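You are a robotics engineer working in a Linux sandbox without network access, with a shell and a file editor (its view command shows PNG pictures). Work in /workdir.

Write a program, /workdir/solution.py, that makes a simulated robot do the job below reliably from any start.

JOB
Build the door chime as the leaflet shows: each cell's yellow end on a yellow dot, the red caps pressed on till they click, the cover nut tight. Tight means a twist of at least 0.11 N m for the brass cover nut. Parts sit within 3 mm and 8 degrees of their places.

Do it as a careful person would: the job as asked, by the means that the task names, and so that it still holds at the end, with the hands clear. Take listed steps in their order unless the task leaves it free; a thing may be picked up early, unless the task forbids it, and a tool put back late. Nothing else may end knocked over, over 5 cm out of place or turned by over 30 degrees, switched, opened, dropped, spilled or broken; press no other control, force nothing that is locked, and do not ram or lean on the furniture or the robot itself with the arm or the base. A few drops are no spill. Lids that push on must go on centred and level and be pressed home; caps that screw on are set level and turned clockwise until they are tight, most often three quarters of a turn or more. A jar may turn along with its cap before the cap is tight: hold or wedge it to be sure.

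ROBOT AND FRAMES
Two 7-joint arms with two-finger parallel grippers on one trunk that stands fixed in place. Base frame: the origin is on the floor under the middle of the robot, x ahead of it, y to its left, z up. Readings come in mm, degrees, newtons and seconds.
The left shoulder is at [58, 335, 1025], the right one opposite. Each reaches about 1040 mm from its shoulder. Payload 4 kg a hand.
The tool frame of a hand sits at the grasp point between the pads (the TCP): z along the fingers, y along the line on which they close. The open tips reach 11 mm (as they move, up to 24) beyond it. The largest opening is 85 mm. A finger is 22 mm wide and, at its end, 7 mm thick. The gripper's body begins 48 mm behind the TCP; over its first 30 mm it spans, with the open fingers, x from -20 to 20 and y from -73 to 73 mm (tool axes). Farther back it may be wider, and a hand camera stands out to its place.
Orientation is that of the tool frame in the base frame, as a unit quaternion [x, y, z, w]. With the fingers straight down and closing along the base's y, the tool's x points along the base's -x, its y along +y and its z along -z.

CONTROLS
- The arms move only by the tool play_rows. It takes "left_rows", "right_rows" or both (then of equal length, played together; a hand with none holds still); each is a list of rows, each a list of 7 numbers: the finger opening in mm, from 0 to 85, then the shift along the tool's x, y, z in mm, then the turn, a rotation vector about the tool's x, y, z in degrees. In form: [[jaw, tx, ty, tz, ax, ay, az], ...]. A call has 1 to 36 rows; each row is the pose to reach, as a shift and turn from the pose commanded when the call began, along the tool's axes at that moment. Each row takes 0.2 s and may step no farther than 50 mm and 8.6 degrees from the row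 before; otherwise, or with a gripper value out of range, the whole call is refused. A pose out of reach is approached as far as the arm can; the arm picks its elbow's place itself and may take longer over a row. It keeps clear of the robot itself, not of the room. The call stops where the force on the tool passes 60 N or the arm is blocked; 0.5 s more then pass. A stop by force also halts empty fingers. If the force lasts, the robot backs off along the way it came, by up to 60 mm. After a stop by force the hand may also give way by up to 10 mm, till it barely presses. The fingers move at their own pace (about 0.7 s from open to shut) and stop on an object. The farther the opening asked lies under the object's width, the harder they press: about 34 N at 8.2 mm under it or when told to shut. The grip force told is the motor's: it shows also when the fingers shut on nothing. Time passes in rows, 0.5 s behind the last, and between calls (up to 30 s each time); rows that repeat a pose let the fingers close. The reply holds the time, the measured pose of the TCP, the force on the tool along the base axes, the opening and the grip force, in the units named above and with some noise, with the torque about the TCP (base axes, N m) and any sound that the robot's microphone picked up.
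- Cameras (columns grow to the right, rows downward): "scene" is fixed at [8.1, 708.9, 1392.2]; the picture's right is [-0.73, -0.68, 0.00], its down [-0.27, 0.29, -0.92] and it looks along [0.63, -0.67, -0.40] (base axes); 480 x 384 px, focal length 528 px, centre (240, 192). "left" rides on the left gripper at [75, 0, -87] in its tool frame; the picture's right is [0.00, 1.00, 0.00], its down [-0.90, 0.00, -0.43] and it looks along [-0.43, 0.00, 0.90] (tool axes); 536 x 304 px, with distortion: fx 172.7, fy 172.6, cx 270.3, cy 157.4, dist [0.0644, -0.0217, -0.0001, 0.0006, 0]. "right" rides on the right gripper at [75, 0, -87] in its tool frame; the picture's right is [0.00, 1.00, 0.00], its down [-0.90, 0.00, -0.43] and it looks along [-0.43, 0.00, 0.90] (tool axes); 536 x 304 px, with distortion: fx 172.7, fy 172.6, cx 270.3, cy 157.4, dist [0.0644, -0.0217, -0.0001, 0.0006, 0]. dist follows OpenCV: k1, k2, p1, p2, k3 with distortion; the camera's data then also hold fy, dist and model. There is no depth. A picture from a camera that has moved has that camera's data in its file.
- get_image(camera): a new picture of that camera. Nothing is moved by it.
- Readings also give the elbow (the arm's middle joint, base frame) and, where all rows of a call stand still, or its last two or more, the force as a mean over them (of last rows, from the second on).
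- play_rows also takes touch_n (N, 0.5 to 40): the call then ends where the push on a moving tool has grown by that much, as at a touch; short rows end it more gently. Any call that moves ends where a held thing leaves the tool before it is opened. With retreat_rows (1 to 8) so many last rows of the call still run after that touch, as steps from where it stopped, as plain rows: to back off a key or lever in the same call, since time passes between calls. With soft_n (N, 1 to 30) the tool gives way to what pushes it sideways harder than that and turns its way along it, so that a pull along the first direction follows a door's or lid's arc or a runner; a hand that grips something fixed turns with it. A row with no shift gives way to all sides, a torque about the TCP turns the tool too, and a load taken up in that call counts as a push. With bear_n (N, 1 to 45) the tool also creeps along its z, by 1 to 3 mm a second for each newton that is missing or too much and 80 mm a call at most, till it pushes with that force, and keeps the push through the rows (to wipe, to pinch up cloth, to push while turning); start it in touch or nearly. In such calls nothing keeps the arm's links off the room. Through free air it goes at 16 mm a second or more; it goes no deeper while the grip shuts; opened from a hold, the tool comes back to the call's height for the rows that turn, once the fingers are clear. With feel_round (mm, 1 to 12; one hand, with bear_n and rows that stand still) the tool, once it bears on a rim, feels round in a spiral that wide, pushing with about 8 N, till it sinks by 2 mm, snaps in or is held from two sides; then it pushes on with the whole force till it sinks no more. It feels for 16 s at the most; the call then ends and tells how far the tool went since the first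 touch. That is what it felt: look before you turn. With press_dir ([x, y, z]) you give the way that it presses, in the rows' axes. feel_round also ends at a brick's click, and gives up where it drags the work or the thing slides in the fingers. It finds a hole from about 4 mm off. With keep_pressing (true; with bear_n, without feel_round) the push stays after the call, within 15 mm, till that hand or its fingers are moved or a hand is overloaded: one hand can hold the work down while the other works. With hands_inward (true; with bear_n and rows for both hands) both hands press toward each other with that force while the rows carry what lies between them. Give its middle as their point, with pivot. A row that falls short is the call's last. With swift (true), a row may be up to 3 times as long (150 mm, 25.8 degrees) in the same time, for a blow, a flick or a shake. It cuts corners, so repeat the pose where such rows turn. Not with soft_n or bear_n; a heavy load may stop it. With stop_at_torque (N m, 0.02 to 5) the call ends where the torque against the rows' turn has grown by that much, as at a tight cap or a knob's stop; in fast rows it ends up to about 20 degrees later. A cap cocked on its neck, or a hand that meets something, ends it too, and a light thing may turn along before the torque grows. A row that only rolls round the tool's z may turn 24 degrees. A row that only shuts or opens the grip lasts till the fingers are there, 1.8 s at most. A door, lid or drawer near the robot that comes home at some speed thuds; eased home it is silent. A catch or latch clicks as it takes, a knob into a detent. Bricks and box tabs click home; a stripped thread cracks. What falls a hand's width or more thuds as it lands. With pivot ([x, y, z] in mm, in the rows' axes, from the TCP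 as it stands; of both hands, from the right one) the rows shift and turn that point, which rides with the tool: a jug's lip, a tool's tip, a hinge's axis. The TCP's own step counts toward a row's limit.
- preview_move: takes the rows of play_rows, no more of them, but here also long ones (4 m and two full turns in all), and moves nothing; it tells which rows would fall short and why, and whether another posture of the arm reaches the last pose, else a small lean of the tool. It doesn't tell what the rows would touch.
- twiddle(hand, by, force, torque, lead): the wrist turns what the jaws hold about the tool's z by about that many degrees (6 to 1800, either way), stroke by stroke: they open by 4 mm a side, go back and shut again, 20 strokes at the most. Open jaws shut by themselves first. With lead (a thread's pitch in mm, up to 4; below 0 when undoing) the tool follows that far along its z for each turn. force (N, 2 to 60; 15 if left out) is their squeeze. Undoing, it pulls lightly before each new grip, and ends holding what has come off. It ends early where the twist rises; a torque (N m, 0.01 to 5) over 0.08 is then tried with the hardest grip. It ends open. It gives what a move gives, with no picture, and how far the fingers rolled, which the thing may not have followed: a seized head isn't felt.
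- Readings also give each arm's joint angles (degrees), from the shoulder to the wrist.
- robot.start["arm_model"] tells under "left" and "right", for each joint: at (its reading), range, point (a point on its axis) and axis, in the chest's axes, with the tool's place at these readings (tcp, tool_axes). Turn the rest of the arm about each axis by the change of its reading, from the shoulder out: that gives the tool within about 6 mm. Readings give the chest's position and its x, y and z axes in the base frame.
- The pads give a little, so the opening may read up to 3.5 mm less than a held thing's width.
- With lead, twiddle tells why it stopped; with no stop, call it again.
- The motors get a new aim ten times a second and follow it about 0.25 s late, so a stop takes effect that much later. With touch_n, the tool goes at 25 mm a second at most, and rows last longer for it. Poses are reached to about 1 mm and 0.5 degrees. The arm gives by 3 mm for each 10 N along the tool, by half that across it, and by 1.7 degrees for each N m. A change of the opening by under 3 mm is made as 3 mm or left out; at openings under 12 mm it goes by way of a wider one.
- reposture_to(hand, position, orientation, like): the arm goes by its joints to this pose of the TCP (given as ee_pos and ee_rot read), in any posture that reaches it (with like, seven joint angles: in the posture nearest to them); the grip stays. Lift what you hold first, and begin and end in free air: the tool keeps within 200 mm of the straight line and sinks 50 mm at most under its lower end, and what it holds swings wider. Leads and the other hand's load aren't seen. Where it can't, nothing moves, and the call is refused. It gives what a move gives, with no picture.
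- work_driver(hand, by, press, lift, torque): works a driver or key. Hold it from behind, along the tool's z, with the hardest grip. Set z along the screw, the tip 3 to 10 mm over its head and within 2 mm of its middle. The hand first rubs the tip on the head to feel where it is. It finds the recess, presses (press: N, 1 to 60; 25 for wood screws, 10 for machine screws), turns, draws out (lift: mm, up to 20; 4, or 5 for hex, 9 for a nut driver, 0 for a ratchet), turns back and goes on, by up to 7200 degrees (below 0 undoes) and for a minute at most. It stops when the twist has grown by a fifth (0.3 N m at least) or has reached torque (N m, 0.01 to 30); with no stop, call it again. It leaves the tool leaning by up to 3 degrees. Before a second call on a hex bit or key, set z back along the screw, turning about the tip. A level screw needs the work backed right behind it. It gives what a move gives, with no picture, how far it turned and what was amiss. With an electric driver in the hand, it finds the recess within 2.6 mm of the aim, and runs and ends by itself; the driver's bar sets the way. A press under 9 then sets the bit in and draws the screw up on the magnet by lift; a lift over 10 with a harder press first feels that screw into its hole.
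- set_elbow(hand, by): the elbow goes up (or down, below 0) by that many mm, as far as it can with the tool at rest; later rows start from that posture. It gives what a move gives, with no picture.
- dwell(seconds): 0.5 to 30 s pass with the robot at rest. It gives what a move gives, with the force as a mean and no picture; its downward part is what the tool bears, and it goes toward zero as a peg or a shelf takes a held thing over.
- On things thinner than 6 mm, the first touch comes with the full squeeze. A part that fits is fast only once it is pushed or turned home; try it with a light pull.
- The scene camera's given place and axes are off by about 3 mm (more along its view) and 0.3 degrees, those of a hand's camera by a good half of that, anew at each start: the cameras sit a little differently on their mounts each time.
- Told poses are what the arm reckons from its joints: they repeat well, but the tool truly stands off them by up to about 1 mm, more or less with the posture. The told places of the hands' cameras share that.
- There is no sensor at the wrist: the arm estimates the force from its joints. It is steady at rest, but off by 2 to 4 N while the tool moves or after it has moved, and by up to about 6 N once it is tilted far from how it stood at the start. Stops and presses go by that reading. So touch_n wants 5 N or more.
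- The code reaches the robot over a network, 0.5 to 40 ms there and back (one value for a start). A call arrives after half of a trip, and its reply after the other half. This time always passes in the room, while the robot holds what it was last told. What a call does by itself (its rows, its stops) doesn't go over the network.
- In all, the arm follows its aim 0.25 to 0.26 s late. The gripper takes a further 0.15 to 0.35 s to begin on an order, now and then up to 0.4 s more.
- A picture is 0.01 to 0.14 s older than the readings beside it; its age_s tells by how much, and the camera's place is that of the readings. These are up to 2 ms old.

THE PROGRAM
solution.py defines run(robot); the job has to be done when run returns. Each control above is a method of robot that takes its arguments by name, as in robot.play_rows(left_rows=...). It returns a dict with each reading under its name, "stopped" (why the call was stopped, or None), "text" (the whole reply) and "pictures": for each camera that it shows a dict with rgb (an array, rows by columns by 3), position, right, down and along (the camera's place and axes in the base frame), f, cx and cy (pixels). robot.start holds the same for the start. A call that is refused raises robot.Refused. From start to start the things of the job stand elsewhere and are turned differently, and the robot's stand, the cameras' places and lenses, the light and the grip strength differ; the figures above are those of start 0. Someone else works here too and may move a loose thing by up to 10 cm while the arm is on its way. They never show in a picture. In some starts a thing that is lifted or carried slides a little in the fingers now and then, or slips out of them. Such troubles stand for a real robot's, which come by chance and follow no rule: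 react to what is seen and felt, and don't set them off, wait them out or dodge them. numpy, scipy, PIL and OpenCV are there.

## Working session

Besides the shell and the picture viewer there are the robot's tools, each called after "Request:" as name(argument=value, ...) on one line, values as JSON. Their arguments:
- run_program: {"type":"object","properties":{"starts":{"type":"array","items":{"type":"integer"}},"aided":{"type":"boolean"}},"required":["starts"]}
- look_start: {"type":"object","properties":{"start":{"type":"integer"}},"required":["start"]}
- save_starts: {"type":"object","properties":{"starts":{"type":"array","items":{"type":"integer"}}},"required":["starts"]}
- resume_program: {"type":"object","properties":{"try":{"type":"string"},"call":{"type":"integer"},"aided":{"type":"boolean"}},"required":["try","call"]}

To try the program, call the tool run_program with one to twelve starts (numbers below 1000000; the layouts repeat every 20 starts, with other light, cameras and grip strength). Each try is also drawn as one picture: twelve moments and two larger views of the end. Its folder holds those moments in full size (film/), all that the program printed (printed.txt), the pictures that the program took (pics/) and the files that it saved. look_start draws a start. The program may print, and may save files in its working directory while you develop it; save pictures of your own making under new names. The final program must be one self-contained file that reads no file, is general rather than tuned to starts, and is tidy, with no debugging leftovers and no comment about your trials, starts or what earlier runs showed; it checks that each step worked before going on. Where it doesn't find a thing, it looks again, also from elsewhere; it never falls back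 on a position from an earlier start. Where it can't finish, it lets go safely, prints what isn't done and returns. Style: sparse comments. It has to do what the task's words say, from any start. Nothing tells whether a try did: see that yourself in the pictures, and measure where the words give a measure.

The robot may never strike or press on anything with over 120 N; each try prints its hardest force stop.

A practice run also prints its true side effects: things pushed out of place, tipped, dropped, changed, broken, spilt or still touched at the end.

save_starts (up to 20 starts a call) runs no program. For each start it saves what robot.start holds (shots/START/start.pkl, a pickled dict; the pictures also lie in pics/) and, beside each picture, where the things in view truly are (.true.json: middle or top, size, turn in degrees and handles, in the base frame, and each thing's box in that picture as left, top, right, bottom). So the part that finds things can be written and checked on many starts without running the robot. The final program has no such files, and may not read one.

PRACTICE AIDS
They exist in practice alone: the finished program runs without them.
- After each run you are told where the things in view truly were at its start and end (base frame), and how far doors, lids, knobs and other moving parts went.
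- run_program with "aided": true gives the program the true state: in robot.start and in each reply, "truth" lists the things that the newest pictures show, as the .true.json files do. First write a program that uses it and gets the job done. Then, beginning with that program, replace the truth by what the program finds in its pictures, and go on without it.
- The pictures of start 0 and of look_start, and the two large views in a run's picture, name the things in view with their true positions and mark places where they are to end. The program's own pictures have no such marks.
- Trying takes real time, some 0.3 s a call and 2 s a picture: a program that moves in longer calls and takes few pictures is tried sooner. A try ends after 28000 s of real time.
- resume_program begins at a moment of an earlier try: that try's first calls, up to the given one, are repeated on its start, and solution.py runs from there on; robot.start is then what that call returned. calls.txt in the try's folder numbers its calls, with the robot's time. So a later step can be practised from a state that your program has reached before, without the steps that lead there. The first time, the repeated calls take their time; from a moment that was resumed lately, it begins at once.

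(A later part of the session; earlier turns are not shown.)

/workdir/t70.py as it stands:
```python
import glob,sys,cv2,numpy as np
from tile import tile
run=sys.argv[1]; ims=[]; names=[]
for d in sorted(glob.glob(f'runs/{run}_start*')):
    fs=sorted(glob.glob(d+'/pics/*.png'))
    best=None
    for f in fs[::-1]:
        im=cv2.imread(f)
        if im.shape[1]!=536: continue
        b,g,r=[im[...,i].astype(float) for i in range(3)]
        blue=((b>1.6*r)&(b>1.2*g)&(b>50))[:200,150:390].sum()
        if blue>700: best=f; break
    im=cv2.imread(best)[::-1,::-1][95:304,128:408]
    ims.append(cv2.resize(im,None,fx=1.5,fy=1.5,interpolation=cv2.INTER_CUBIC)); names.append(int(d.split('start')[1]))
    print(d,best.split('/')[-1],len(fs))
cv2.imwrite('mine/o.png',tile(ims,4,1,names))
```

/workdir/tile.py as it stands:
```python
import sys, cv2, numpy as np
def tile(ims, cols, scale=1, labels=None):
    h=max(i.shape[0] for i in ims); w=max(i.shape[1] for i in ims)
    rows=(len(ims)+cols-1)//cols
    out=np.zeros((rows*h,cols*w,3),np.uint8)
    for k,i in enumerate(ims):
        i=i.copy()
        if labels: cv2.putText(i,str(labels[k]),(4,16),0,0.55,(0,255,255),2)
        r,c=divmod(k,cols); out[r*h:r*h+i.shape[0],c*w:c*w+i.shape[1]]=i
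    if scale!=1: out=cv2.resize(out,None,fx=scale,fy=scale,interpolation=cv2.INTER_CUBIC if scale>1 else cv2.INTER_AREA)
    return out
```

View /workdir/mine/o.png

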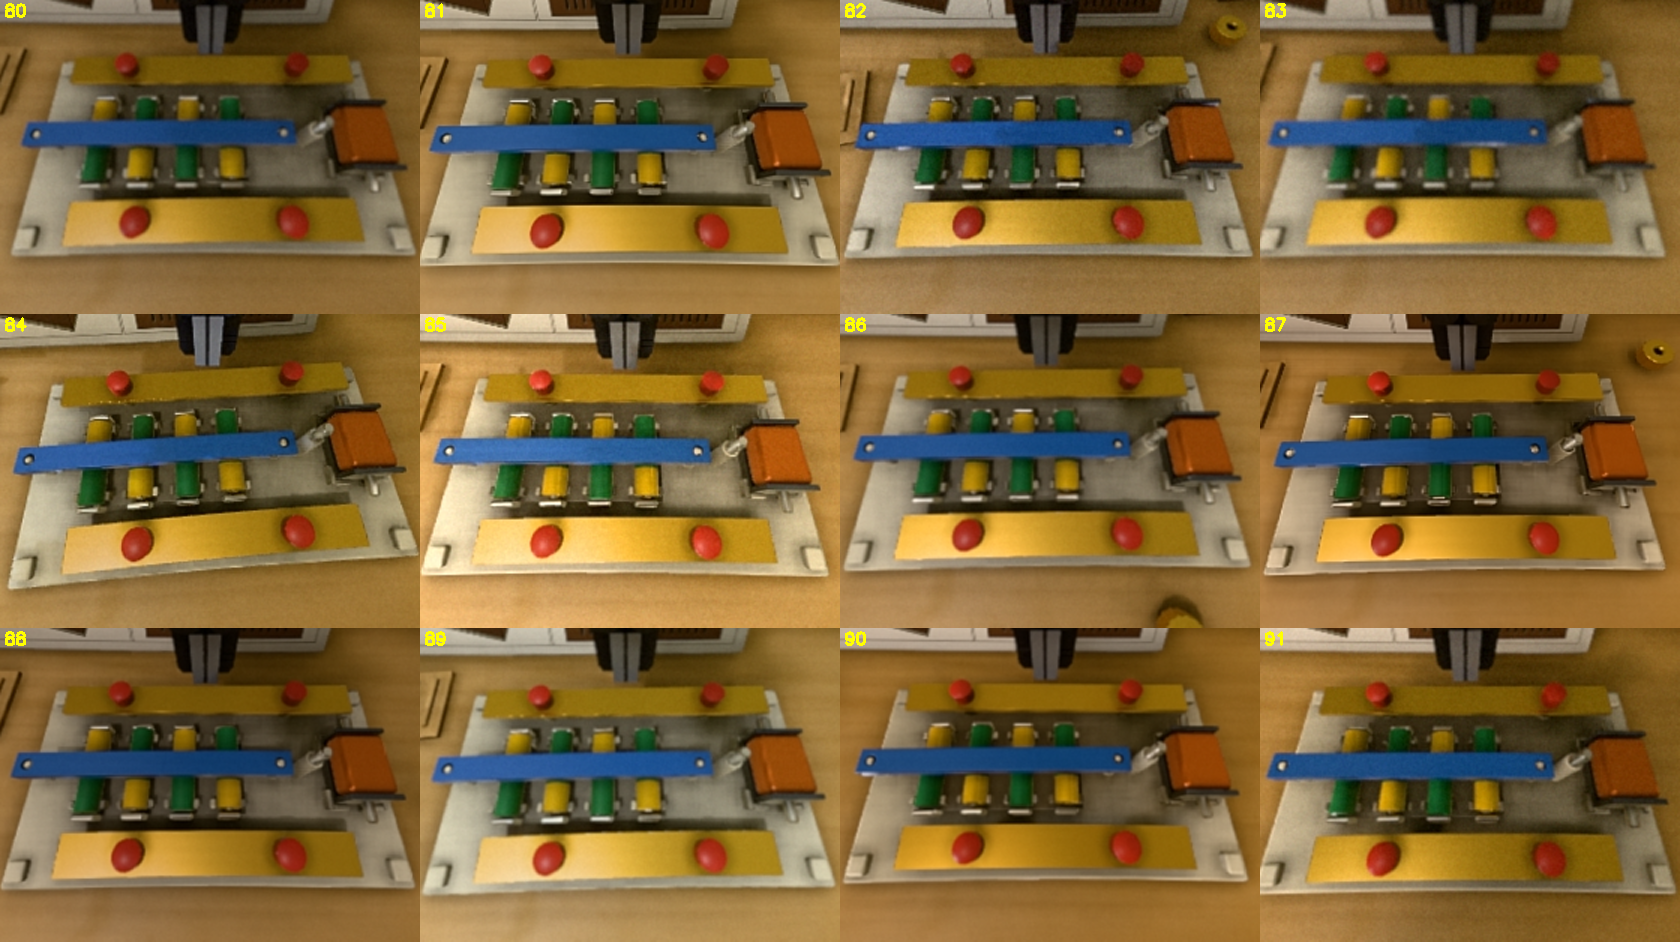

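```bash
cd /workdir && for s in 80 83 84 86 88 89 90; do echo $s: $(ls runs/039_start$s/pics/*.png | xargs -n1 basename | sed 's/_left.png/L/;s/_right.png/R/;s/_scene.png/S/' | tr '\n' ' '); done
```

```text
80: 000L 000R 000S 006R 010R 012R 015R 017R 025R 028R 030R 032R 035R 039L 041L 044L 046L 054L 058L 060L 062L 065L 072L 093L 101L 122L 128L 149L 156L 178R 184R 200R 207R 223R 229R 244R 250R 267L 273L 288L 294L 310R 317R 331R 337R 351R 358R 375L 381L 399L 405L 424L 432L 450R 453R 459R 472R 479R 492R 503R 514R 525R
83: 000L 000R 000S 005R 008R 012R 014R 017R 025R 029R 031R 034R 036R 040L 043L 046L 048L 056L 059L 061L 063L 066L 073L 090L 099L 117L 124L 144L 152L 171R 177R 193R 200R 216R 224R 239R 241R 248R 264L 270L 285L 291L 305L 324R 330R 344R 350R 364R 371R 386R 392R 409L 415L 432L 438L 453R 456R 462R 476R 482R 496R 507R 518R 529R
84: 000L 000R 000S 005R 007R 010R 012R 015R 023R 025R 027R 030R 032R 036L 038L 041L 043L 051L 054L 056L 058L 061L 068L 087L 095L 116L 123L 144R 152R 169R 176R 190R 196R 211R 217R 232R 239R 254R 260R 275R 281R 296R 303R 316R 323R 336R 343R 358R 365R 383L 389L 406L 412L 419L 421L 423L 425L 439L 441L 443L 445L 458L 460L 462L 464L 469R 475R 490R 493R 499R 512R 520R 535R 546R 557R 568R
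86: 000L 000R 000S 005R 007R 010R 012R 015R 023R 026R 028R 030R 033R 037L 040L 043L 045L 053L 056L 058L 060L 063L 070L 087L 096L 114L 121L 140L 148L 166R 173R 187R 194R 210R 218R 233R 240R 256L 262L 281L 288L 306R 312R 326R 332R 348L 354L 371L 377L 393L 399L 415L 421L 439R 441R 448R 461R 468R 471R 473R 475R 477R 479R 481R 483R 497R 499R 501R 503R 516R 518R 520R 522R 525R 533R 535R 548R 559R 570R 581R
88: 000L 000R 000S 005R 007R 010R 012R 015R 023R 026R 028R 030R 033R 037L 041L 043L 046L 054L 056L 058L 061L 064L 071L 088L 097L 115L 122L 143L 151L 172R 178R 193R 195R 201R 217R 223R 238R 245R 261L 267L 281L 288L 304R 310R 324R 330R 344R 351R 368L 375L 391L 398L 415L 423L 441R 443R 449R 463R 469R 482R 494R 505R 516R
89: 000L 000R 000S 005R 007R 010R 012R 015R 023R 026R 028R 030R 033R 037L 039L 042L 044L 052L 055L 057L 059L 062L 069L 088L 096L 117L 124L 143R 151R 167R 170R 177R 196R 203R 217R 223R 238R 246R 261R 268R 283R 290R 305R 311R 325R 331R 345R 352R 369R 372R 374R 376R 379R 381R 383R 385R 387R 390R 397R 413L 420L 436L 443L 460R 462R 469R 482R 490R 503R 514R 525R 536R
90: 000L 000R 000S 003R 006R 009R 012R 014R 022R 026R 028R 030R 033R 037L 040L 043L 045L 053L 056L 058L 060L 063L 070L 091L 099L 117L 124L 143L 151L 173R 179R 193R 200R 216L 219L 221L 227L 242L 249L 264L 270L 285L 293L 309R 315R 329R 335R 349R 357R 376L 382L 400L 406L 424L 431L 433L 435L 438L 450L 452L 454L 457L 460L 466L 484R 486R 492R 510R 521R 535R 546R 557R 568R
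```

```bash
cd /workdir && cat > t71.py <<'E'
import glob,sys,cv2,numpy as np
from tile import tile
ims=[];names=[]
for a in sys.argv[2:]:
    s,ns=a.split(':')
    for n in ns.split(','):
        f=glob.glob(f'runs/{s}/pics/{int(n):03d}_*.png')[0]
        ims.append(np.ascontiguousarray(cv2.imread(f)[::-1,::-1][30:304,68:468])); names.append(s.split('start')[1]+':'+n)
cv2.imwrite('mine/o.png',tile(ims,int(sys.argv[1]),1,names))
E
python3 t71.py 4 039_start84:406,412,419,439,458,469 039_start86:461,468,471,477,497,516,525,533,535 039_start83:239,241,305,324 039_start88:193 && cp mine/o.png mine/o1.png; python3 t71.py 4 039_start88:195 039_start89:167,170,352,369,372,379,387,390 039_start90:216,219,221,424,431,450,460 && cp mine/o.png mine/o2.png
```

```text
(no output)
```

View /workdir/mine/o1.png

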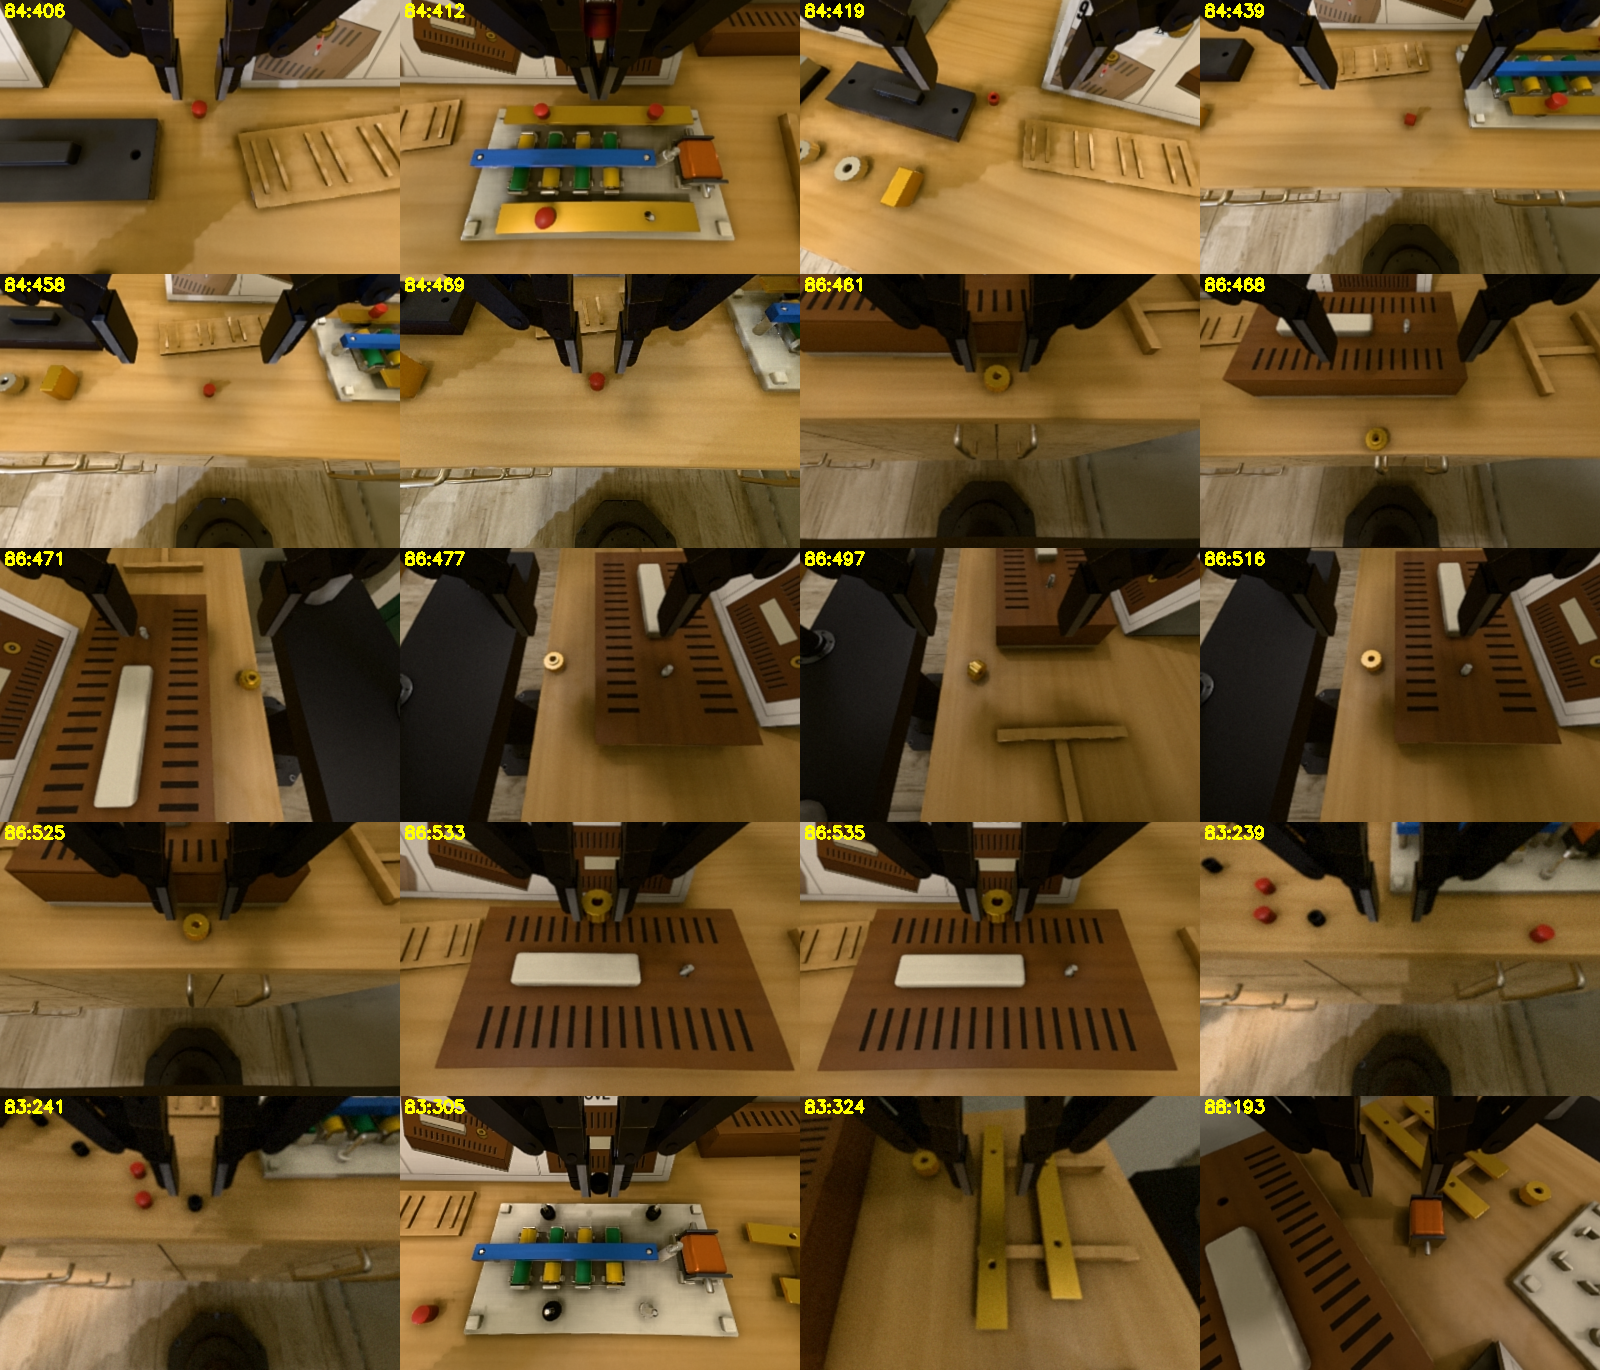

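View /workdir/mine/o2.png

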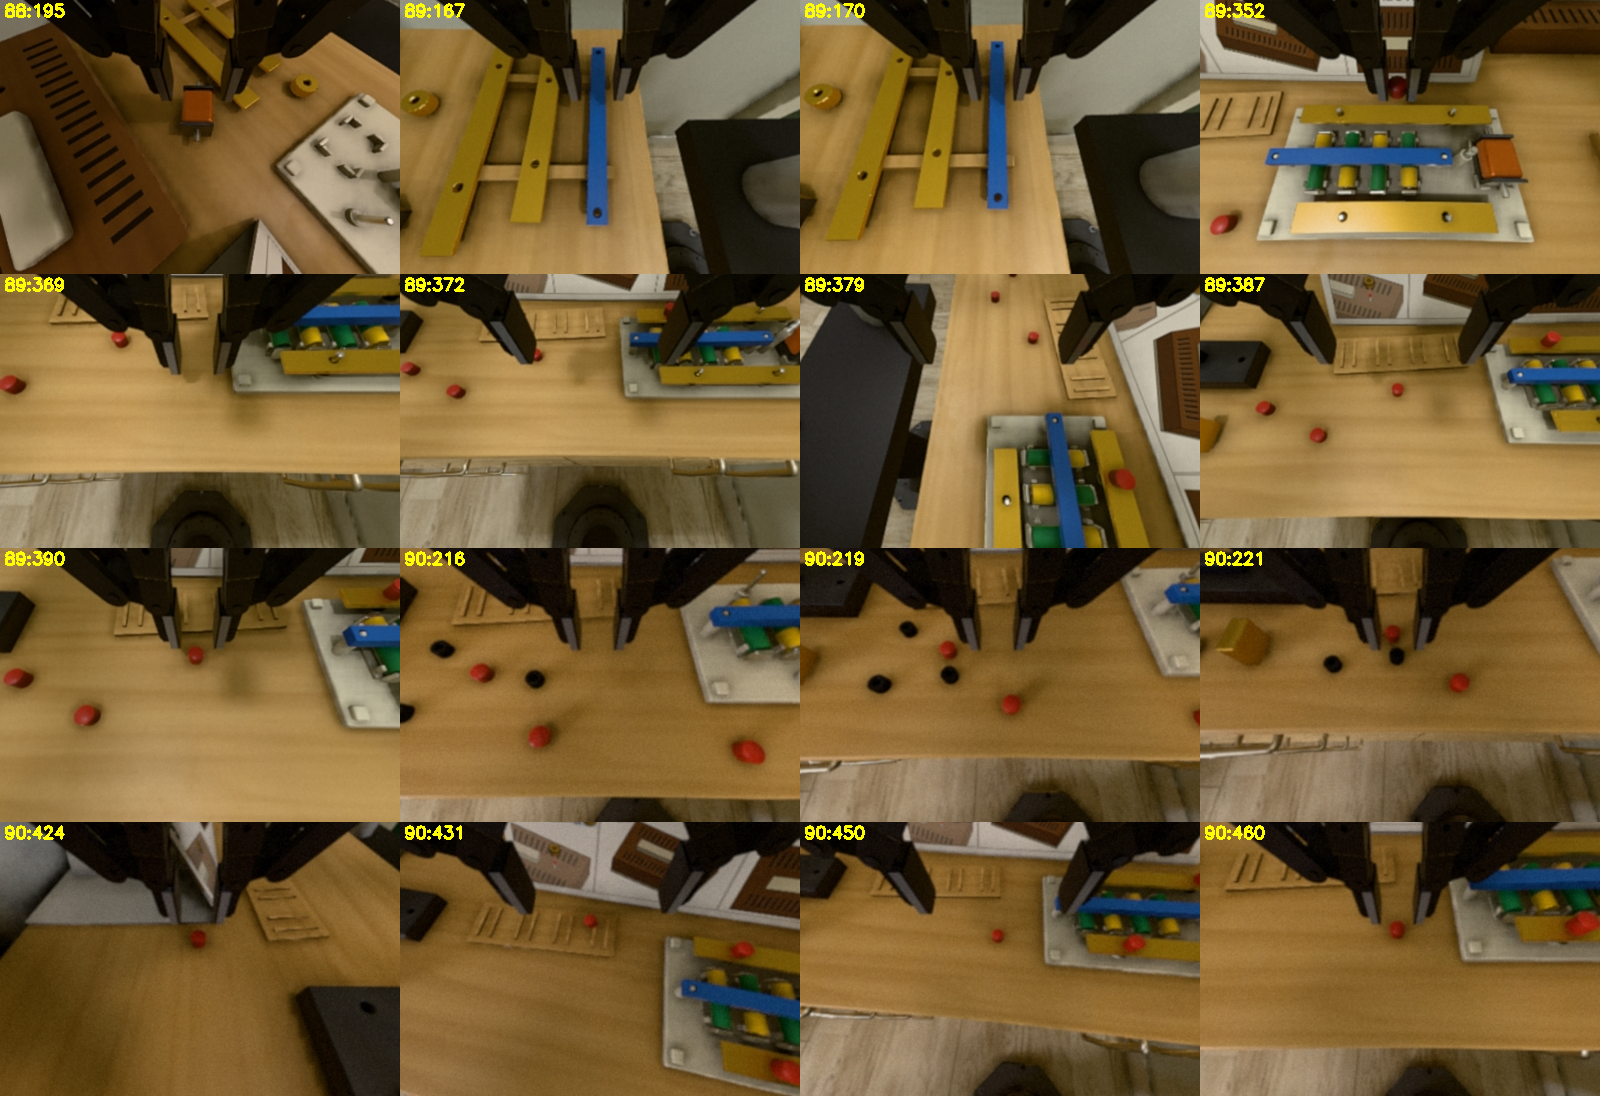

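```bash
cd /workdir; cmp solution.py final_039.py && echo same
```

```text
same
```

Request:
run_program(starts=[92,93,94,95,96,97,98,99,100,101,102,103])

```text
start 92: the program ran to its end; ended at 911 s after 484 calls; force stops 0; side effects: none; picture: runs/040_start92/film.png
truly, at the start (base frame, mm): rubber grommet middle [510.0, 382.0, 910.0], turned 59.0 degrees; green chime cell middle [562.0, 323.0, 917.0], turned -89.0 degrees; rubber grommet middle [472.0, 189.0, 910.0], turned -156.0 degrees; green chime cell middle [562.0, 278.0, 917.0], turned -89.0 degrees; rubber grommet middle [454.0, 156.0, 910.0], turned -84.0 degrees; green chime cell middle [563.0, 233.0, 917.0], turned -89.0 degrees; rubber grommet middle [414.0, 40.0, 910.0], turned -147.0 degrees; green chime cell middle [564.0, 188.0, 917.0], turned -89.0 degrees; long tone bar middle [535.0, -240.0, 919.0], turned -98.0 degrees; short tone bar middle [485.0, -233.0, 919.0], turned -98.0 degrees; blue cell clamp middle [437.0, -226.0, 921.0], turned -98.0 degrees; striker coil middle [606.0, -226.0, 920.0], turned 97.0 degrees; brown chime cover middle [727.0, -221.0, 930.0], turned -90.0 degrees; red push cap middle [442.0, 388.0, 911.0], turned -111.0 degrees; red push cap middle [702.0, 403.0, 911.0], turned 135.0 degrees; red push cap middle [438.0, 101.0, 911.0], turned 179.0 degrees
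truly, at the end (base frame, mm): green chime cell middle [525.0, 7.0, 923.0], turned 91.0 degrees; green chime cell middle [524.0, 35.0, 923.0], turned -89.0 degrees; green chime cell middle [523.0, 91.0, 923.0], turned -89.0 degrees; green chime cell middle [524.0, 64.0, 923.0], turned 91.0 degrees; long tone bar middle [569.0, 20.0, 931.0], turned -89.0 degrees; short tone bar middle [479.0, 19.0, 931.0], turned -89.0 degrees; blue cell clamp middle [523.0, 49.0, 935.0], turned -89.0 degrees; striker coil middle [525.0, -70.0, 928.0], turned 91.0 degrees; brown chime cover middle [524.0, 20.0, 938.0], turned -89.0 degrees; red push cap middle [478.0, 59.0, 939.0], turned -141.0 degrees; red push cap middle [479.0, -21.0, 939.0], turned -151.0 degrees; red push cap middle [570.0, -36.0, 939.0], turned 180.0 degrees; red push cap middle [568.0, 76.0, 939.0], turned -14.0 degrees; brass cover nut middle [525.0, -38.0, 959.0], turned 58.0 degrees; brass latch bolt middle [468.0, 440.0, 919.0], turned -90.0 degrees; steel thumb nut middle [468.0, 499.0, 912.0], turned -90.0 degrees
The chime is built.

start 93: the program ran to its end; ended at 1073 s after 570 calls; force stops 0; side effects: none; picture: runs/040_start93/film.png
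truly, at the start (base frame, mm): rubber grommet middle [656.0, 364.0, 910.0], turned 104.0 degrees; green chime cell middle [612.0, 317.0, 917.0], turned -89.0 degrees; rubber grommet middle [483.0, -129.0, 910.0], turned -63.0 degrees; green chime cell middle [613.0, 272.0, 917.0], turned -89.0 degrees; rubber grommet middle [499.0, 317.0, 910.0], turned -85.0 degrees; green chime cell middle [615.0, 227.0, 917.0], turned -89.0 degrees; rubber grommet middle [515.0, 227.0, 910.0], turned -136.0 degrees; green chime cell middle [616.0, 182.0, 917.0], turned -89.0 degrees; long tone bar middle [601.0, -305.0, 919.0], turned -93.0 degrees; short tone bar middle [550.0, -302.0, 919.0], turned -93.0 degrees; blue cell clamp middle [502.0, -300.0, 921.0], turned -93.0 degrees; striker coil middle [663.0, -251.0, 920.0], turned 172.0 degrees; brown chime cover middle [783.0, -275.0, 930.0], turned -90.0 degrees; red push cap middle [529.0, 139.0, 911.0], turned 107.0 degrees; red push cap middle [504.0, 178.0, 911.0], turned -76.0 degrees; red push cap middle [476.0, 113.0, 911.0], turned -91.0 degrees
truly, at the end (base frame, mm): green chime cell middle [574.0, -45.0, 923.0], turned 90.0 degrees; green chime cell middle [574.0, -17.0, 923.0], turned -90.0 degrees; green chime cell middle [574.0, 39.0, 923.0], turned -90.0 degrees; green chime cell middle [574.0, 11.0, 923.0], turned 90.0 degrees; long tone bar middle [618.0, -33.0, 931.0], turned -90.0 degrees; short tone bar middle [529.0, -33.0, 931.0], turned -90.0 degrees; blue cell clamp middle [574.0, -3.0, 935.0], turned -90.0 degrees; striker coil middle [574.0, -123.0, 928.0], turned -90.0 degrees; brown chime cover middle [574.0, -34.0, 938.0], turned -90.0 degrees; red push cap middle [619.0, -89.0, 939.0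], turned 107.0 degrees; red push cap middle [529.0, 7.0, 939.0], turned -76.0 degrees; red push cap middle [618.0, 23.0, 939.0], turned -91.0 degrees; red push cap middle [529.0, -73.0, 939.0], turned 152.0 degrees; brass cover nut middle [574.0, -91.0, 959.0], turned -83.0 degrees; brass latch bolt middle [518.0, 390.0, 919.0], turned -90.0 degrees; steel thumb nut middle [518.0, 449.0, 912.0], turned -90.0 degrees
The chime is built.

start 94: the program ran to its end; ended at 886 s after 478 calls; force stops 0; side effects: none; picture: runs/040_start94/film.png
truly, at the start (base frame, mm): rubber grommet middle [486.0, -14.0, 910.0], turned 18.0 degrees; green chime cell middle [626.0, 217.0, 917.0], turned -90.0 degrees; rubber grommet middle [485.0, 89.0, 910.0], turned -105.0 degrees; green chime cell middle [626.0, 172.0, 917.0], turned -90.0 degrees; rubber grommet middle [569.0, 224.0, 910.0], turned -31.0 degrees; green chime cell middle [626.0, 127.0, 917.0], turned -90.0 degrees; rubber grommet middle [541.0, 152.0, 910.0], turned -151.0 degrees; green chime cell middle [626.0, 82.0, 917.0], turned -90.0 degrees; long tone bar middle [594.0, -354.0, 919.0], turned -93.0 degrees; short tone bar middle [543.0, -352.0, 919.0], turned -93.0 degrees; blue cell clamp middle [495.0, -349.0, 921.0], turned -93.0 degrees; striker coil middle [660.0, -245.0, 920.0], turned 76.0 degrees; brown chime cover middle [783.0, -325.0, 930.0], turned -90.0 degrees; red push cap middle [485.0, 173.0, 911.0], turned 89.0 degrees; red push cap middle [542.0, 109.0, 911.0], turned -93.0 degrees; red push cap middle [505.0, 234.0, 911.0], turned -20.0 degrees
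truly, at the end (base frame, mm): green chime cell middle [572.0, -65.0, 923.0], turned -90.0 degrees; green chime cell middle [572.0, -92.0, 923.0], turned 90.0 degrees; green chime cell middle [573.0, -37.0, 923.0], turned 90.0 degrees; green chime cell middle [573.0, -9.0, 923.0], turned -90.0 degrees; long tone bar middle [617.0, -80.0, 931.0], turned -90.0 degrees; short tone bar middle [527.0, -80.0, 931.0], turned -91.0 degrees; blue cell clamp middle [572.0, -50.0, 935.0], turned -90.0 degrees; striker coil middle [572.0, -170.0, 928.0], turned 90.0 degrees; brown chime cover middle [572.0, -80.0, 938.0], turned -90.0 degrees; red push cap middle [527.0, -40.0, 939.0], turned 89.0 degrees; red push cap middle [617.0, -136.0, 939.0], turned -94.0 degrees; red push cap middle [527.0, -120.0, 939.0], turned -20.0 degrees; red push cap middle [617.0, -24.0, 939.0], turned 178.0 degrees; brass cover nut middle [572.0, -138.0, 959.0], turned 117.0 degrees; brass latch bolt middle [518.0, 340.0, 919.0], turned -90.0 degrees; bar rest middle [545.0, -352.0, 911.0], turned -93.0 degrees
The chime is built.

start 95: the program ran to its end; ended at 1001 s after 527 calls; force stops 0; side effects: none; picture: runs/040_start95/film.png
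truly, at the start (base frame, mm): rubber grommet middle [419.0, 38.0, 910.0], turned 165.0 degrees; green chime cell middle [545.0, 309.0, 917.0], turned -90.0 degrees; rubber grommet middle [449.0, 157.0, 910.0], turned -169.0 degrees; green chime cell middle [545.0, 264.0, 917.0], turned -90.0 degrees; rubber grommet middle [407.0, 398.0, 910.0], turned -80.0 degrees; green chime cell middle [545.0, 219.0, 917.0], turned -90.0 degrees; rubber grommet middle [471.0, 300.0, 910.0], turned 173.0 degrees; green chime cell middle [545.0, 174.0, 917.0], turned -90.0 degrees; long tone bar middle [549.0, -233.0, 919.0], turned -94.0 degrees; short tone bar middle [498.0, -229.0, 919.0], turned -94.0 degrees; blue cell clamp middle [450.0, -226.0, 921.0], turned -94.0 degrees; striker coil middle [608.0, -217.0, 920.0], turned 22.0 degrees; brown chime cover middle [733.0, -225.0, 930.0], turned -90.0 degrees; red push cap middle [427.0, 314.0, 911.0], turned -105.0 degrees; red push cap middle [488.0, 165.0, 911.0], turned 17.0 degrees; red push cap middle [460.0, 260.0, 911.0], turned 19.0 degrees
truly, at the end (base frame, mm): green chime cell middle [521.0, 8.0, 923.0], turned 90.0 degrees; green chime cell middle [521.0, 64.0, 923.0], turned 91.0 degrees; green chime cell middle [521.0, 36.0, 923.0], turned -90.0 degrees; green chime cell middle [520.0, 92.0, 923.0], turned -90.0 degrees; long tone bar middle [566.0, 21.0, 931.0], turned -89.0 degrees; short tone bar middle [476.0, 20.0, 931.0], turned -89.0 degrees; blue cell clamp middle [521.0, 50.0, 935.0], turned -90.0 degrees; striker coil middle [521.0, -70.0, 928.0], turned 91.0 degrees; brown chime cover middle [520.0, 21.0, 938.0], turned -89.0 degrees; red push cap middle [476.0, -20.0, 939.0], turned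 -120.0 degrees; red push cap middle [565.0, 76.0, 939.0], turned 18.0 degrees; red push cap middle [566.0, -36.0, 939.0], turned 20.0 degrees; red push cap middle [475.0, 60.0, 939.0], turned 140.0 degrees; brass cover nut middle [521.0, -38.0, 959.0], turned 35.0 degrees; brass latch bolt middle [468.0, 440.0, 919.0], turned -90.0 degrees; steel thumb nut middle [468.0, 499.0, 912.0], turned -90.0 degrees
The chime is built.

start 96: the program ran to its end; ended at 931 s after 502 calls; force stops 0; side effects: none; picture: runs/040_start96/film.png
truly, at the start (base frame, mm): rubber grommet middle [377.0, 100.0, 910.0], turned -35.0 degrees; green chime cell middle [513.0, 218.0, 917.0], turned -91.0 degrees; rubber grommet middle [493.0, 275.0, 910.0], turned 16.0 degrees; green chime cell middle [513.0, 173.0, 917.0], turned -91.0 degrees; rubber grommet middle [375.0, -25.0, 910.0], turned -157.0 degrees; green chime cell middle [512.0, 128.0, 917.0], turned -91.0 degrees; rubber grommet middle [596.0, 309.0, 910.0], turned 63.0 degrees; green chime cell middle [511.0, 83.0, 917.0], turned -91.0 degrees; long tone bar middle [492.0, -345.0, 919.0], turned -81.0 degrees; short tone bar middle [442.0, -353.0, 919.0], turned -81.0 degrees; blue cell clamp middle [395.0, -361.0, 921.0], turned -81.0 degrees; striker coil middle [552.0, -367.0, 920.0], turned -6.0 degrees; brown chime cover middle [683.0, -325.0, 930.0], turned -90.0 degrees; red push cap middle [440.0, 113.0, 911.0], turned 115.0 degrees; red push cap middle [453.0, 59.0, 911.0], turned -25.0 degrees; red push cap middle [444.0, 146.0, 911.0], turned -8.0 degrees
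truly, at the end (base frame, mm): green chime cell middle [475.0, -93.0, 923.0], turned 90.0 degrees; green chime cell middle [475.0, -65.0, 923.0], turned -90.0 degrees; green chime cell middle [474.0, -37.0, 923.0], turned 91.0 degrees; green chime cell middle [474.0, -9.0, 923.0], turned -90.0 degrees; long tone bar middle [519.0, -80.0, 931.0], turned -90.0 degrees; short tone bar middle [429.0, -81.0, 931.0], turned -89.0 degrees; blue cell clamp middle [474.0, -50.0, 935.0], turned -90.0 degrees; striker coil middle [474.0, -170.0, 928.0], turned 90.0 degrees; brown chime cover middle [474.0, -81.0, 938.0], turned -90.0 degrees; red push cap middle [519.0, -136.0, 939.0], turned 115.0 degrees; red push cap middle [519.0, -24.0, 939.0], turned -25.0 degrees; red push cap middle [429.0, -41.0, 939.0], turned -8.0 degrees; red push cap middle [429.0, -121.0, 939.0], turned -157.0 degrees; brass cover nut middle [474.0, -139.0, 959.0], turned -155.0 degrees; brass latch bolt middle [418.0, 340.0, 919.0], turned -90.0 degrees; bar rest middle [443.0, -353.0, 911.0], turned -81.0 degrees
The chime is built.

start 97: the program ran to its end; ended at 1125 s after 598 calls; force stops 0; side effects: none; picture: runs/040_start97/film.png
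truly, at the start (base frame, mm): rubber grommet middle [615.0, 393.0, 910.0], turned -141.0 degrees; green chime cell middle [496.0, 299.0, 917.0], turned -72.0 degrees; rubber grommet middle [423.0, 188.0, 910.0], turned 92.0 degrees; green chime cell middle [510.0, 256.0, 917.0], turned -72.0 degrees; rubber grommet middle [556.0, 350.0, 910.0], turned -165.0 degrees; green chime cell middle [524.0, 214.0, 917.0], turned -72.0 degrees; rubber grommet middle [436.0, 125.0, 910.0], turned -105.0 degrees; green chime cell middle [539.0, 171.0, 917.0], turned -72.0 degrees; long tone bar middle [553.0, -235.0, 919.0], turned -90.0 degrees; short tone bar middle [502.0, -235.0, 919.0], turned -90.0 degrees; blue cell clamp middle [454.0, -235.0, 921.0], turned -90.0 degrees; striker coil middle [614.0, -171.0, 920.0], turned -81.0 degrees; brown chime cover middle [735.0, -228.0, 930.0], turned -89.0 degrees; red push cap middle [454.0, 378.0, 911.0], turned 80.0 degrees; red push cap middle [428.0, 305.0, 911.0], turned 146.0 degrees; red push cap middle [519.0, 382.0, 911.0], turned -67.0 degrees
truly, at the end (base frame, mm): green chime cell middle [523.0, 90.0, 923.0], turned -90.0 degrees; green chime cell middle [523.0, 33.0, 923.0], turned -90.0 degrees; green chime cell middle [524.0, 5.0, 923.0], turned 90.0 degrees; green chime cell middle [524.0, 61.0, 923.0], turned 90.0 degrees; long tone bar middle [568.0, 18.0, 931.0], turned -90.0 degrees; short tone bar middle [478.0, 18.0, 931.0], turned -90.0 degrees; blue cell clamp middle [523.0, 48.0, 935.0], turned -90.0 degrees; striker coil middle [522.0, -72.0, 928.0], turned -90.0 degrees; brown chime cover middle [523.0, 17.0, 938.0], turned -90.0 degrees; red push cap middle [478.0, -22.0, 939.0], turned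 50.0 degrees; red push cap middle [568.0, -39.0, 939.0], turned 130.0 degrees; red push cap middle [478.0, 58.0, 939.0], turned -82.0 degrees; red push cap middle [568.0, 73.0, 939.0], turned 77.0 degrees; brass cover nut middle [523.0, -40.0, 959.0], turned -42.0 degrees; brass latch bolt middle [468.0, 440.0, 919.0], turned -90.0 degrees; steel thumb nut middle [468.0, 499.0, 912.0], turned -90.0 degrees
The chime is built.

start 98: the program ran to its end; ended at 912 s after 475 calls; force stops 0; side effects: none; picture: runs/040_start98/film.png
truly, at the start (base frame, mm): rubber grommet middle [400.0, 13.0, 910.0], turned -87.0 degrees; green chime cell middle [527.0, 177.0, 917.0], turned -92.0 degrees; rubber grommet middle [394.0, 144.0, 910.0], turned 92.0 degrees; green chime cell middle [525.0, 132.0, 917.0], turned -92.0 degrees; rubber grommet middle [458.0, 105.0, 910.0], turned 32.0 degrees; green chime cell middle [524.0, 87.0, 917.0], turned -92.0 degrees; rubber grommet middle [412.0, 85.0, 910.0], turned 66.0 degrees; green chime cell middle [523.0, 42.0, 917.0], turned -92.0 degrees; long tone bar middle [486.0, -401.0, 919.0], turned -102.0 degrees; short tone bar middle [436.0, -391.0, 919.0], turned -102.0 degrees; blue cell clamp middle [389.0, -381.0, 921.0], turned -102.0 degrees; striker coil middle [567.0, -345.0, 920.0], turned 0.0 degrees; brown chime cover middle [673.0, -381.0, 930.0], turned -95.0 degrees; red push cap middle [415.0, 178.0, 911.0], turned -149.0 degrees; red push cap middle [456.0, 139.0, 911.0], turned -8.0 degrees; red push cap middle [374.0, -182.0, 911.0], turned -1.0 degrees
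truly, at the end (base frame, mm): green chime cell middle [471.0, -86.0, 923.0], turned 90.0 degrees; green chime cell middle [470.0, -114.0, 923.0], turned -90.0 degrees; green chime cell middle [471.0, -142.0, 923.0], turned 90.0 degrees; green chime cell middle [470.0, -58.0, 923.0], turned -90.0 degrees; long tone bar middle [516.0, -129.0, 931.0], turned -90.0 degrees; short tone bar middle [426.0, -130.0, 931.0], turned -90.0 degrees; blue cell clamp middle [470.0, -100.0, 935.0], turned -90.0 degrees; striker coil middle [470.0, -219.0, 928.0], turned -90.0 degrees; brown chime cover middle [470.0, -130.0, 938.0], turned -90.0 degrees; red push cap middle [425.0, -90.0, 939.0], turned -149.0 degrees; red push cap middle [516.0, -186.0, 939.0], turned -8.0 degrees; red push cap middle [515.0, -74.0, 939.0], turned -2.0 degrees; red push cap middle [426.0, -170.0, 939.0], turned -38.0 degrees; brass cover nut middle [471.0, -188.0, 959.0], turned 14.0 degrees; brass latch bolt middle [418.0, 290.0, 919.0], turned -90.0 degrees; steel thumb nut middle [418.0, 349.0, 912.0], turned -90.0 degrees
The chime is built.

start 99: the program ran to its end; ended at 1967 s after 1033 calls; force stops 0; side effects: none; picture: runs/040_start99/film.png
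truly, at the start (base frame, mm): rubber grommet middle [447.0, 211.0, 910.0], turned -157.0 degrees; green chime cell middle [526.0, 317.0, 917.0], turned -90.0 degrees; rubber grommet middle [407.0, 197.0, 910.0], turned -7.0 degrees; green chime cell middle [526.0, 272.0, 917.0], turned -90.0 degrees; rubber grommet middle [450.0, 298.0, 910.0], turned -105.0 degrees; green chime cell middle [526.0, 227.0, 917.0], turned -90.0 degrees; rubber grommet middle [462.0, 179.0, 910.0], turned 79.0 degrees; green chime cell middle [526.0, 182.0, 917.0], turned -90.0 degrees; long tone bar middle [503.0, -235.0, 919.0], turned -90.0 degrees; short tone bar middle [452.0, -235.0, 919.0], turned -90.0 degrees; blue cell clamp middle [404.0, -235.0, 921.0], turned -90.0 degrees; striker coil middle [561.0, -152.0, 920.0], turned -153.0 degrees; brown chime cover middle [678.0, -224.0, 930.0], turned -95.0 degrees; red push cap middle [412.0, 278.0, 911.0], turned 134.0 degrees; red push cap middle [367.0, 59.0, 911.0], turned 57.0 degrees; red push cap middle [384.0, 146.0, 911.0], turned -10.0 degrees
truly, at the end (base frame, mm): green chime cell middle [479.0, 48.0, 927.0], turned 99.0 degrees; rubber grommet middle [405.0, 190.0, 910.0], turned -22.0 degrees; green chime cell middle [475.0, 76.0, 928.0], turned -81.0 degrees; rubber grommet middle [450.0, 298.0, 910.0], turned -105.0 degrees; green chime cell middle [465.0, 131.0, 930.0], turned -80.0 degrees; rubber grommet middle [385.0, -88.0, 910.0], turned -68.0 degrees; green chime cell middle [470.0, 104.0, 929.0], turned 99.0 degrees; long tone bar middle [503.0, -235.0, 919.0], turned -90.0 degrees; short tone bar middle [452.0, -235.0, 919.0], turned -90.0 degrees; blue cell clamp middle [466.0, 88.0, 940.0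], turned -86.0 degrees; striker coil middle [497.0, -33.0, 934.0], turned -102.0 degrees; brown chime cover middle [678.0, -224.0, 930.0], turned -95.0 degrees; red push cap middle [412.0, 278.0, 911.0], turned 134.0 degrees; red push cap middle [367.0, 59.0, 911.0], turned 57.0 degrees; red push cap middle [381.0, 146.0, 911.0], turned -12.0 degrees; red push cap middle [409.0, 325.0, 911.0], turned -147.0 degrees
Stopped: the grommet did not go into its place. Not done: fit 1 x cover, fit 1 x long bar, fit 1 x short bar, fit 4 x cap, fit 3 x grommet, fit 1 x nut, tighten the nut.

start 100: the program ran to its end; ended at 890 s after 470 calls; force stops 0; side effects: none; picture: runs/040_start100/film.png
truly, at the start (base frame, mm): rubber grommet middle [520.0, 269.0, 910.0], turned 10.0 degrees; green chime cell middle [626.0, 267.0, 917.0], turned -90.0 degrees; rubber grommet middle [568.0, 309.0, 910.0], turned -64.0 degrees; green chime cell middle [626.0, 222.0, 917.0], turned -90.0 degrees; rubber grommet middle [483.0, 90.0, 910.0], turned 18.0 degrees; green chime cell middle [626.0, 177.0, 917.0], turned -90.0 degrees; rubber grommet middle [481.0, 35.0, 910.0], turned 32.0 degrees; green chime cell middle [626.0, 132.0, 917.0], turned -90.0 degrees; long tone bar middle [592.0, -294.0, 919.0], turned -103.0 degrees; short tone bar middle [542.0, -283.0, 919.0], turned -103.0 degrees; blue cell clamp middle [495.0, -272.0, 921.0], turned -103.0 degrees; striker coil middle [663.0, -235.0, 920.0], turned -175.0 degrees; brown chime cover middle [783.0, -275.0, 930.0], turned -90.0 degrees; red push cap middle [690.0, 348.0, 911.0], turned -69.0 degrees; red push cap middle [466.0, -29.0, 911.0], turned 54.0 degrees; red push cap middle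 [496.0, 203.0, 911.0], turned 36.0 degrees
truly, at the end (base frame, mm): green chime cell middle [577.0, -46.0, 923.0], turned 90.0 degrees; green chime cell middle [577.0, -18.0, 923.0], turned -90.0 degrees; green chime cell middle [577.0, 10.0, 923.0], turned 90.0 degrees; green chime cell middle [577.0, 38.0, 923.0], turned -90.0 degrees; long tone bar middle [621.0, -34.0, 931.0], turned -90.0 degrees; short tone bar middle [531.0, -33.0, 931.0], turned -90.0 degrees; blue cell clamp middle [576.0, -4.0, 935.0], turned -90.0 degrees; striker coil middle [576.0, -124.0, 928.0], turned 90.0 degrees; brown chime cover middle [575.0, -34.0, 938.0], turned -90.0 degrees; red push cap middle [531.0, -74.0, 939.0], turned 35.0 degrees; red push cap middle [621.0, 22.0, 939.0], turned 55.0 degrees; red push cap middle [621.0, -90.0, 939.0], turned 36.0 degrees; red push cap middle [531.0, 6.0, 939.0], turned 29.0 degrees; brass cover nut middle [576.0, -92.0, 959.0], turned 27.0 degrees; brass latch bolt middle [518.0, 390.0, 919.0], turned -90.0 degrees; bar rest middle [543.0, -283.0, 911.0], turned -103.0 degrees
The chime is built.

start 101: the program ran to its end; ended at 906 s after 490 calls; force stops 0; side effects: none; picture: runs/040_start101/film.png
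truly, at the start (base frame, mm): rubber grommet middle [442.0, 126.0, 910.0], turned -56.0 degrees; green chime cell middle [519.0, 209.0, 917.0], turned -91.0 degrees; rubber grommet middle [368.0, 5.0, 910.0], turned -29.0 degrees; green chime cell middle [518.0, 164.0, 917.0], turned -91.0 degrees; rubber grommet middle [386.0, 97.0, 910.0], turned 101.0 degrees; green chime cell middle [518.0, 119.0, 917.0], turned -91.0 degrees; rubber grommet middle [379.0, 158.0, 910.0], turned 21.0 degrees; green chime cell middle [517.0, 74.0, 917.0], turned -91.0 degrees; long tone bar middle [496.0, -344.0, 919.0], turned -94.0 degrees; short tone bar middle [445.0, -341.0, 919.0], turned -94.0 degrees; blue cell clamp middle [397.0, -338.0, 921.0], turned -94.0 degrees; striker coil middle [560.0, -252.0, 920.0], turned 41.0 degrees; brown chime cover middle [683.0, -333.0, 930.0], turned -89.0 degrees; red push cap middle [384.0, -31.0, 911.0], turned -37.0 degrees; red push cap middle [486.0, 273.0, 911.0], turned -145.0 degrees; red push cap middle [457.0, 77.0, 911.0], turned -60.0 degrees
truly, at the end (base frame, mm): green chime cell middle [473.0, -65.0, 923.0], turned -90.0 degrees; green chime cell middle [473.0, -8.0, 923.0], turned -90.0 degrees; green chime cell middle [474.0, -36.0, 923.0], turned 90.0 degrees; green chime cell middle [474.0, -92.0, 923.0], turned 90.0 degrees; long tone bar middle [519.0, -80.0, 931.0], turned -90.0 degrees; short tone bar middle [428.0, -80.0, 931.0], turned -90.0 degrees; blue cell clamp middle [473.0, -50.0, 935.0], turned -90.0 degrees; striker coil middle [474.0, -170.0, 928.0], turned 90.0 degrees; brown chime cover middle [473.0, -80.0, 938.0], turned -90.0 degrees; red push cap middle [518.0, -136.0, 939.0], turned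 -36.0 degrees; red push cap middle [428.0, -120.0, 939.0], turned -158.0 degrees; red push cap middle [518.0, -24.0, 939.0], turned -60.0 degrees; red push cap middle [428.0, -40.0, 939.0], turned -143.0 degrees; brass cover nut middle [473.0, -138.0, 959.0], turned 58.0 degrees; brass latch bolt middle [418.0, 340.0, 919.0], turned -90.0 degrees; steel thumb nut middle [418.0, 399.0, 912.0], turned -90.0 degrees
The chime is built.

start 102: the program ran to its end; ended at 961 s after 500 calls; force stops 0; side effects: none; picture: runs/040_start102/film.png
truly, at the start (base frame, mm): rubber grommet middle [408.0, 123.0, 910.0], turned 49.0 degrees; green chime cell middle [476.0, 204.0, 917.0], turned -80.0 degrees; rubber grommet middle [441.0, 258.0, 910.0], turned 112.0 degrees; green chime cell middle [484.0, 159.0, 917.0], turned -80.0 degrees; rubber grommet middle [367.0, -54.0, 910.0], turned -108.0 degrees; green chime cell middle [492.0, 115.0, 917.0], turned -80.0 degrees; rubber grommet middle [384.0, -174.0, 910.0], turned -119.0 degrees; green chime cell middle [500.0, 71.0, 917.0], turned -80.0 degrees; long tone bar middle [517.0, -323.0, 919.0], turned -85.0 degrees; short tone bar middle [466.0, -327.0, 919.0], turned -85.0 degrees; blue cell clamp middle [418.0, -331.0, 921.0], turned -85.0 degrees; striker coil middle [569.0, -354.0, 920.0], turned -4.0 degrees; brown chime cover middle [676.0, -343.0, 930.0], turned -84.0 degrees; red push cap middle [574.0, 292.0, 911.0], turned -98.0 degrees; red push cap middle [387.0, 39.0, 911.0], turned -4.0 degrees; red push cap middle [409.0, 160.0, 911.0], turned 31.0 degrees
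truly, at the end (base frame, mm): green chime cell middle [474.0, -13.0, 923.0], turned -90.0 degrees; green chime cell middle [475.0, -41.0, 923.0], turned 90.0 degrees; green chime cell middle [474.0, -68.0, 923.0], turned -90.0 degrees; green chime cell middle [475.0, -97.0, 923.0], turned 90.0 degrees; long tone bar middle [520.0, -84.0, 931.0], turned -90.0 degrees; short tone bar middle [429.0, -84.0, 931.0], turned -90.0 degrees; blue cell clamp middle [474.0, -55.0, 935.0], turned -90.0 degrees; striker coil middle [474.0, -175.0, 928.0], turned 90.0 degrees; brown chime cover middle [474.0, -85.0, 938.0], turned -90.0 degrees; red push cap middle [429.0, -125.0, 939.0], turned 7.0 degrees; red push cap middle [519.0, -29.0, 939.0], turned -4.0 degrees; red push cap middle [519.0, -141.0, 939.0], turned 31.0 degrees; red push cap middle [429.0, -45.0, 939.0], turned -18.0 degrees; brass cover nut middle [474.0, -143.0, 959.0], turned -172.0 degrees; brass latch bolt middle [418.0, 340.0, 919.0], turned -90.0 degrees; black lock cover middle [503.0, 390.0, 920.0], turned -90.0 degrees
The chime is built.

start 103: the program ran to its end; ended at 889 s after 475 calls; force stops 0; side effects: none; picture: runs/040_start103/film.png
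truly, at the start (base frame, mm): rubber grommet middle [369.0, 26.0, 910.0], turned -118.0 degrees; green chime cell middle [526.0, 217.0, 917.0], turned -90.0 degrees; rubber grommet middle [442.0, 216.0, 910.0], turned -164.0 degrees; green chime cell middle [526.0, 172.0, 917.0], turned -90.0 degrees; rubber grommet middle [484.0, 272.0, 910.0], turned -141.0 degrees; green chime cell middle [526.0, 127.0, 917.0], turned -90.0 degrees; rubber grommet middle [384.0, 75.0, 910.0], turned -35.0 degrees; green chime cell middle [526.0, 82.0, 917.0], turned -90.0 degrees; long tone bar middle [489.0, -328.0, 919.0], turned -97.0 degrees; short tone bar middle [438.0, -322.0, 919.0], turned -97.0 degrees; blue cell clamp middle [390.0, -317.0, 921.0], turned -97.0 degrees; striker coil middle [559.0, -274.0, 920.0], turned 98.0 degrees; brown chime cover middle [674.0, -335.0, 930.0], turned -89.0 degrees; red push cap middle [415.0, 154.0, 911.0], turned 124.0 degrees; red push cap middle [382.0, 144.0, 911.0], turned 11.0 degrees; red push cap middle [427.0, 69.0, 911.0], turned -139.0 degrees
truly, at the end (base frame, mm): green chime cell middle [475.0, -9.0, 923.0], turned -90.0 degrees; green chime cell middle [475.0, -65.0, 923.0], turned -90.0 degrees; green chime cell middle [475.0, -93.0, 923.0], turned 90.0 degrees; green chime cell middle [475.0, -37.0, 923.0], turned 90.0 degrees; long tone bar middle [519.0, -81.0, 931.0], turned -90.0 degrees; short tone bar middle [430.0, -80.0, 931.0], turned -90.0 degrees; blue cell clamp middle [475.0, -51.0, 935.0], turned -90.0 degrees; striker coil middle [474.0, -171.0, 928.0], turned 89.0 degrees; brown chime cover middle [475.0, -81.0, 938.0], turned -90.0 degrees; red push cap middle [429.0, -121.0, 939.0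], turned 122.0 degrees; red push cap middle [430.0, -41.0, 939.0], turned 12.0 degrees; red push cap middle [519.0, -137.0, 939.0], turned -140.0 degrees; red push cap middle [520.0, -25.0, 939.0], turned 50.0 degrees; brass cover nut middle [474.0, -139.0, 959.0], turned 177.0 degrees; brass latch bolt middle [418.0, 340.0, 919.0], turned -90.0 degrees; bar rest middle [439.0, -322.0, 911.0], turned -97.0 degrees
The chime is built.
```

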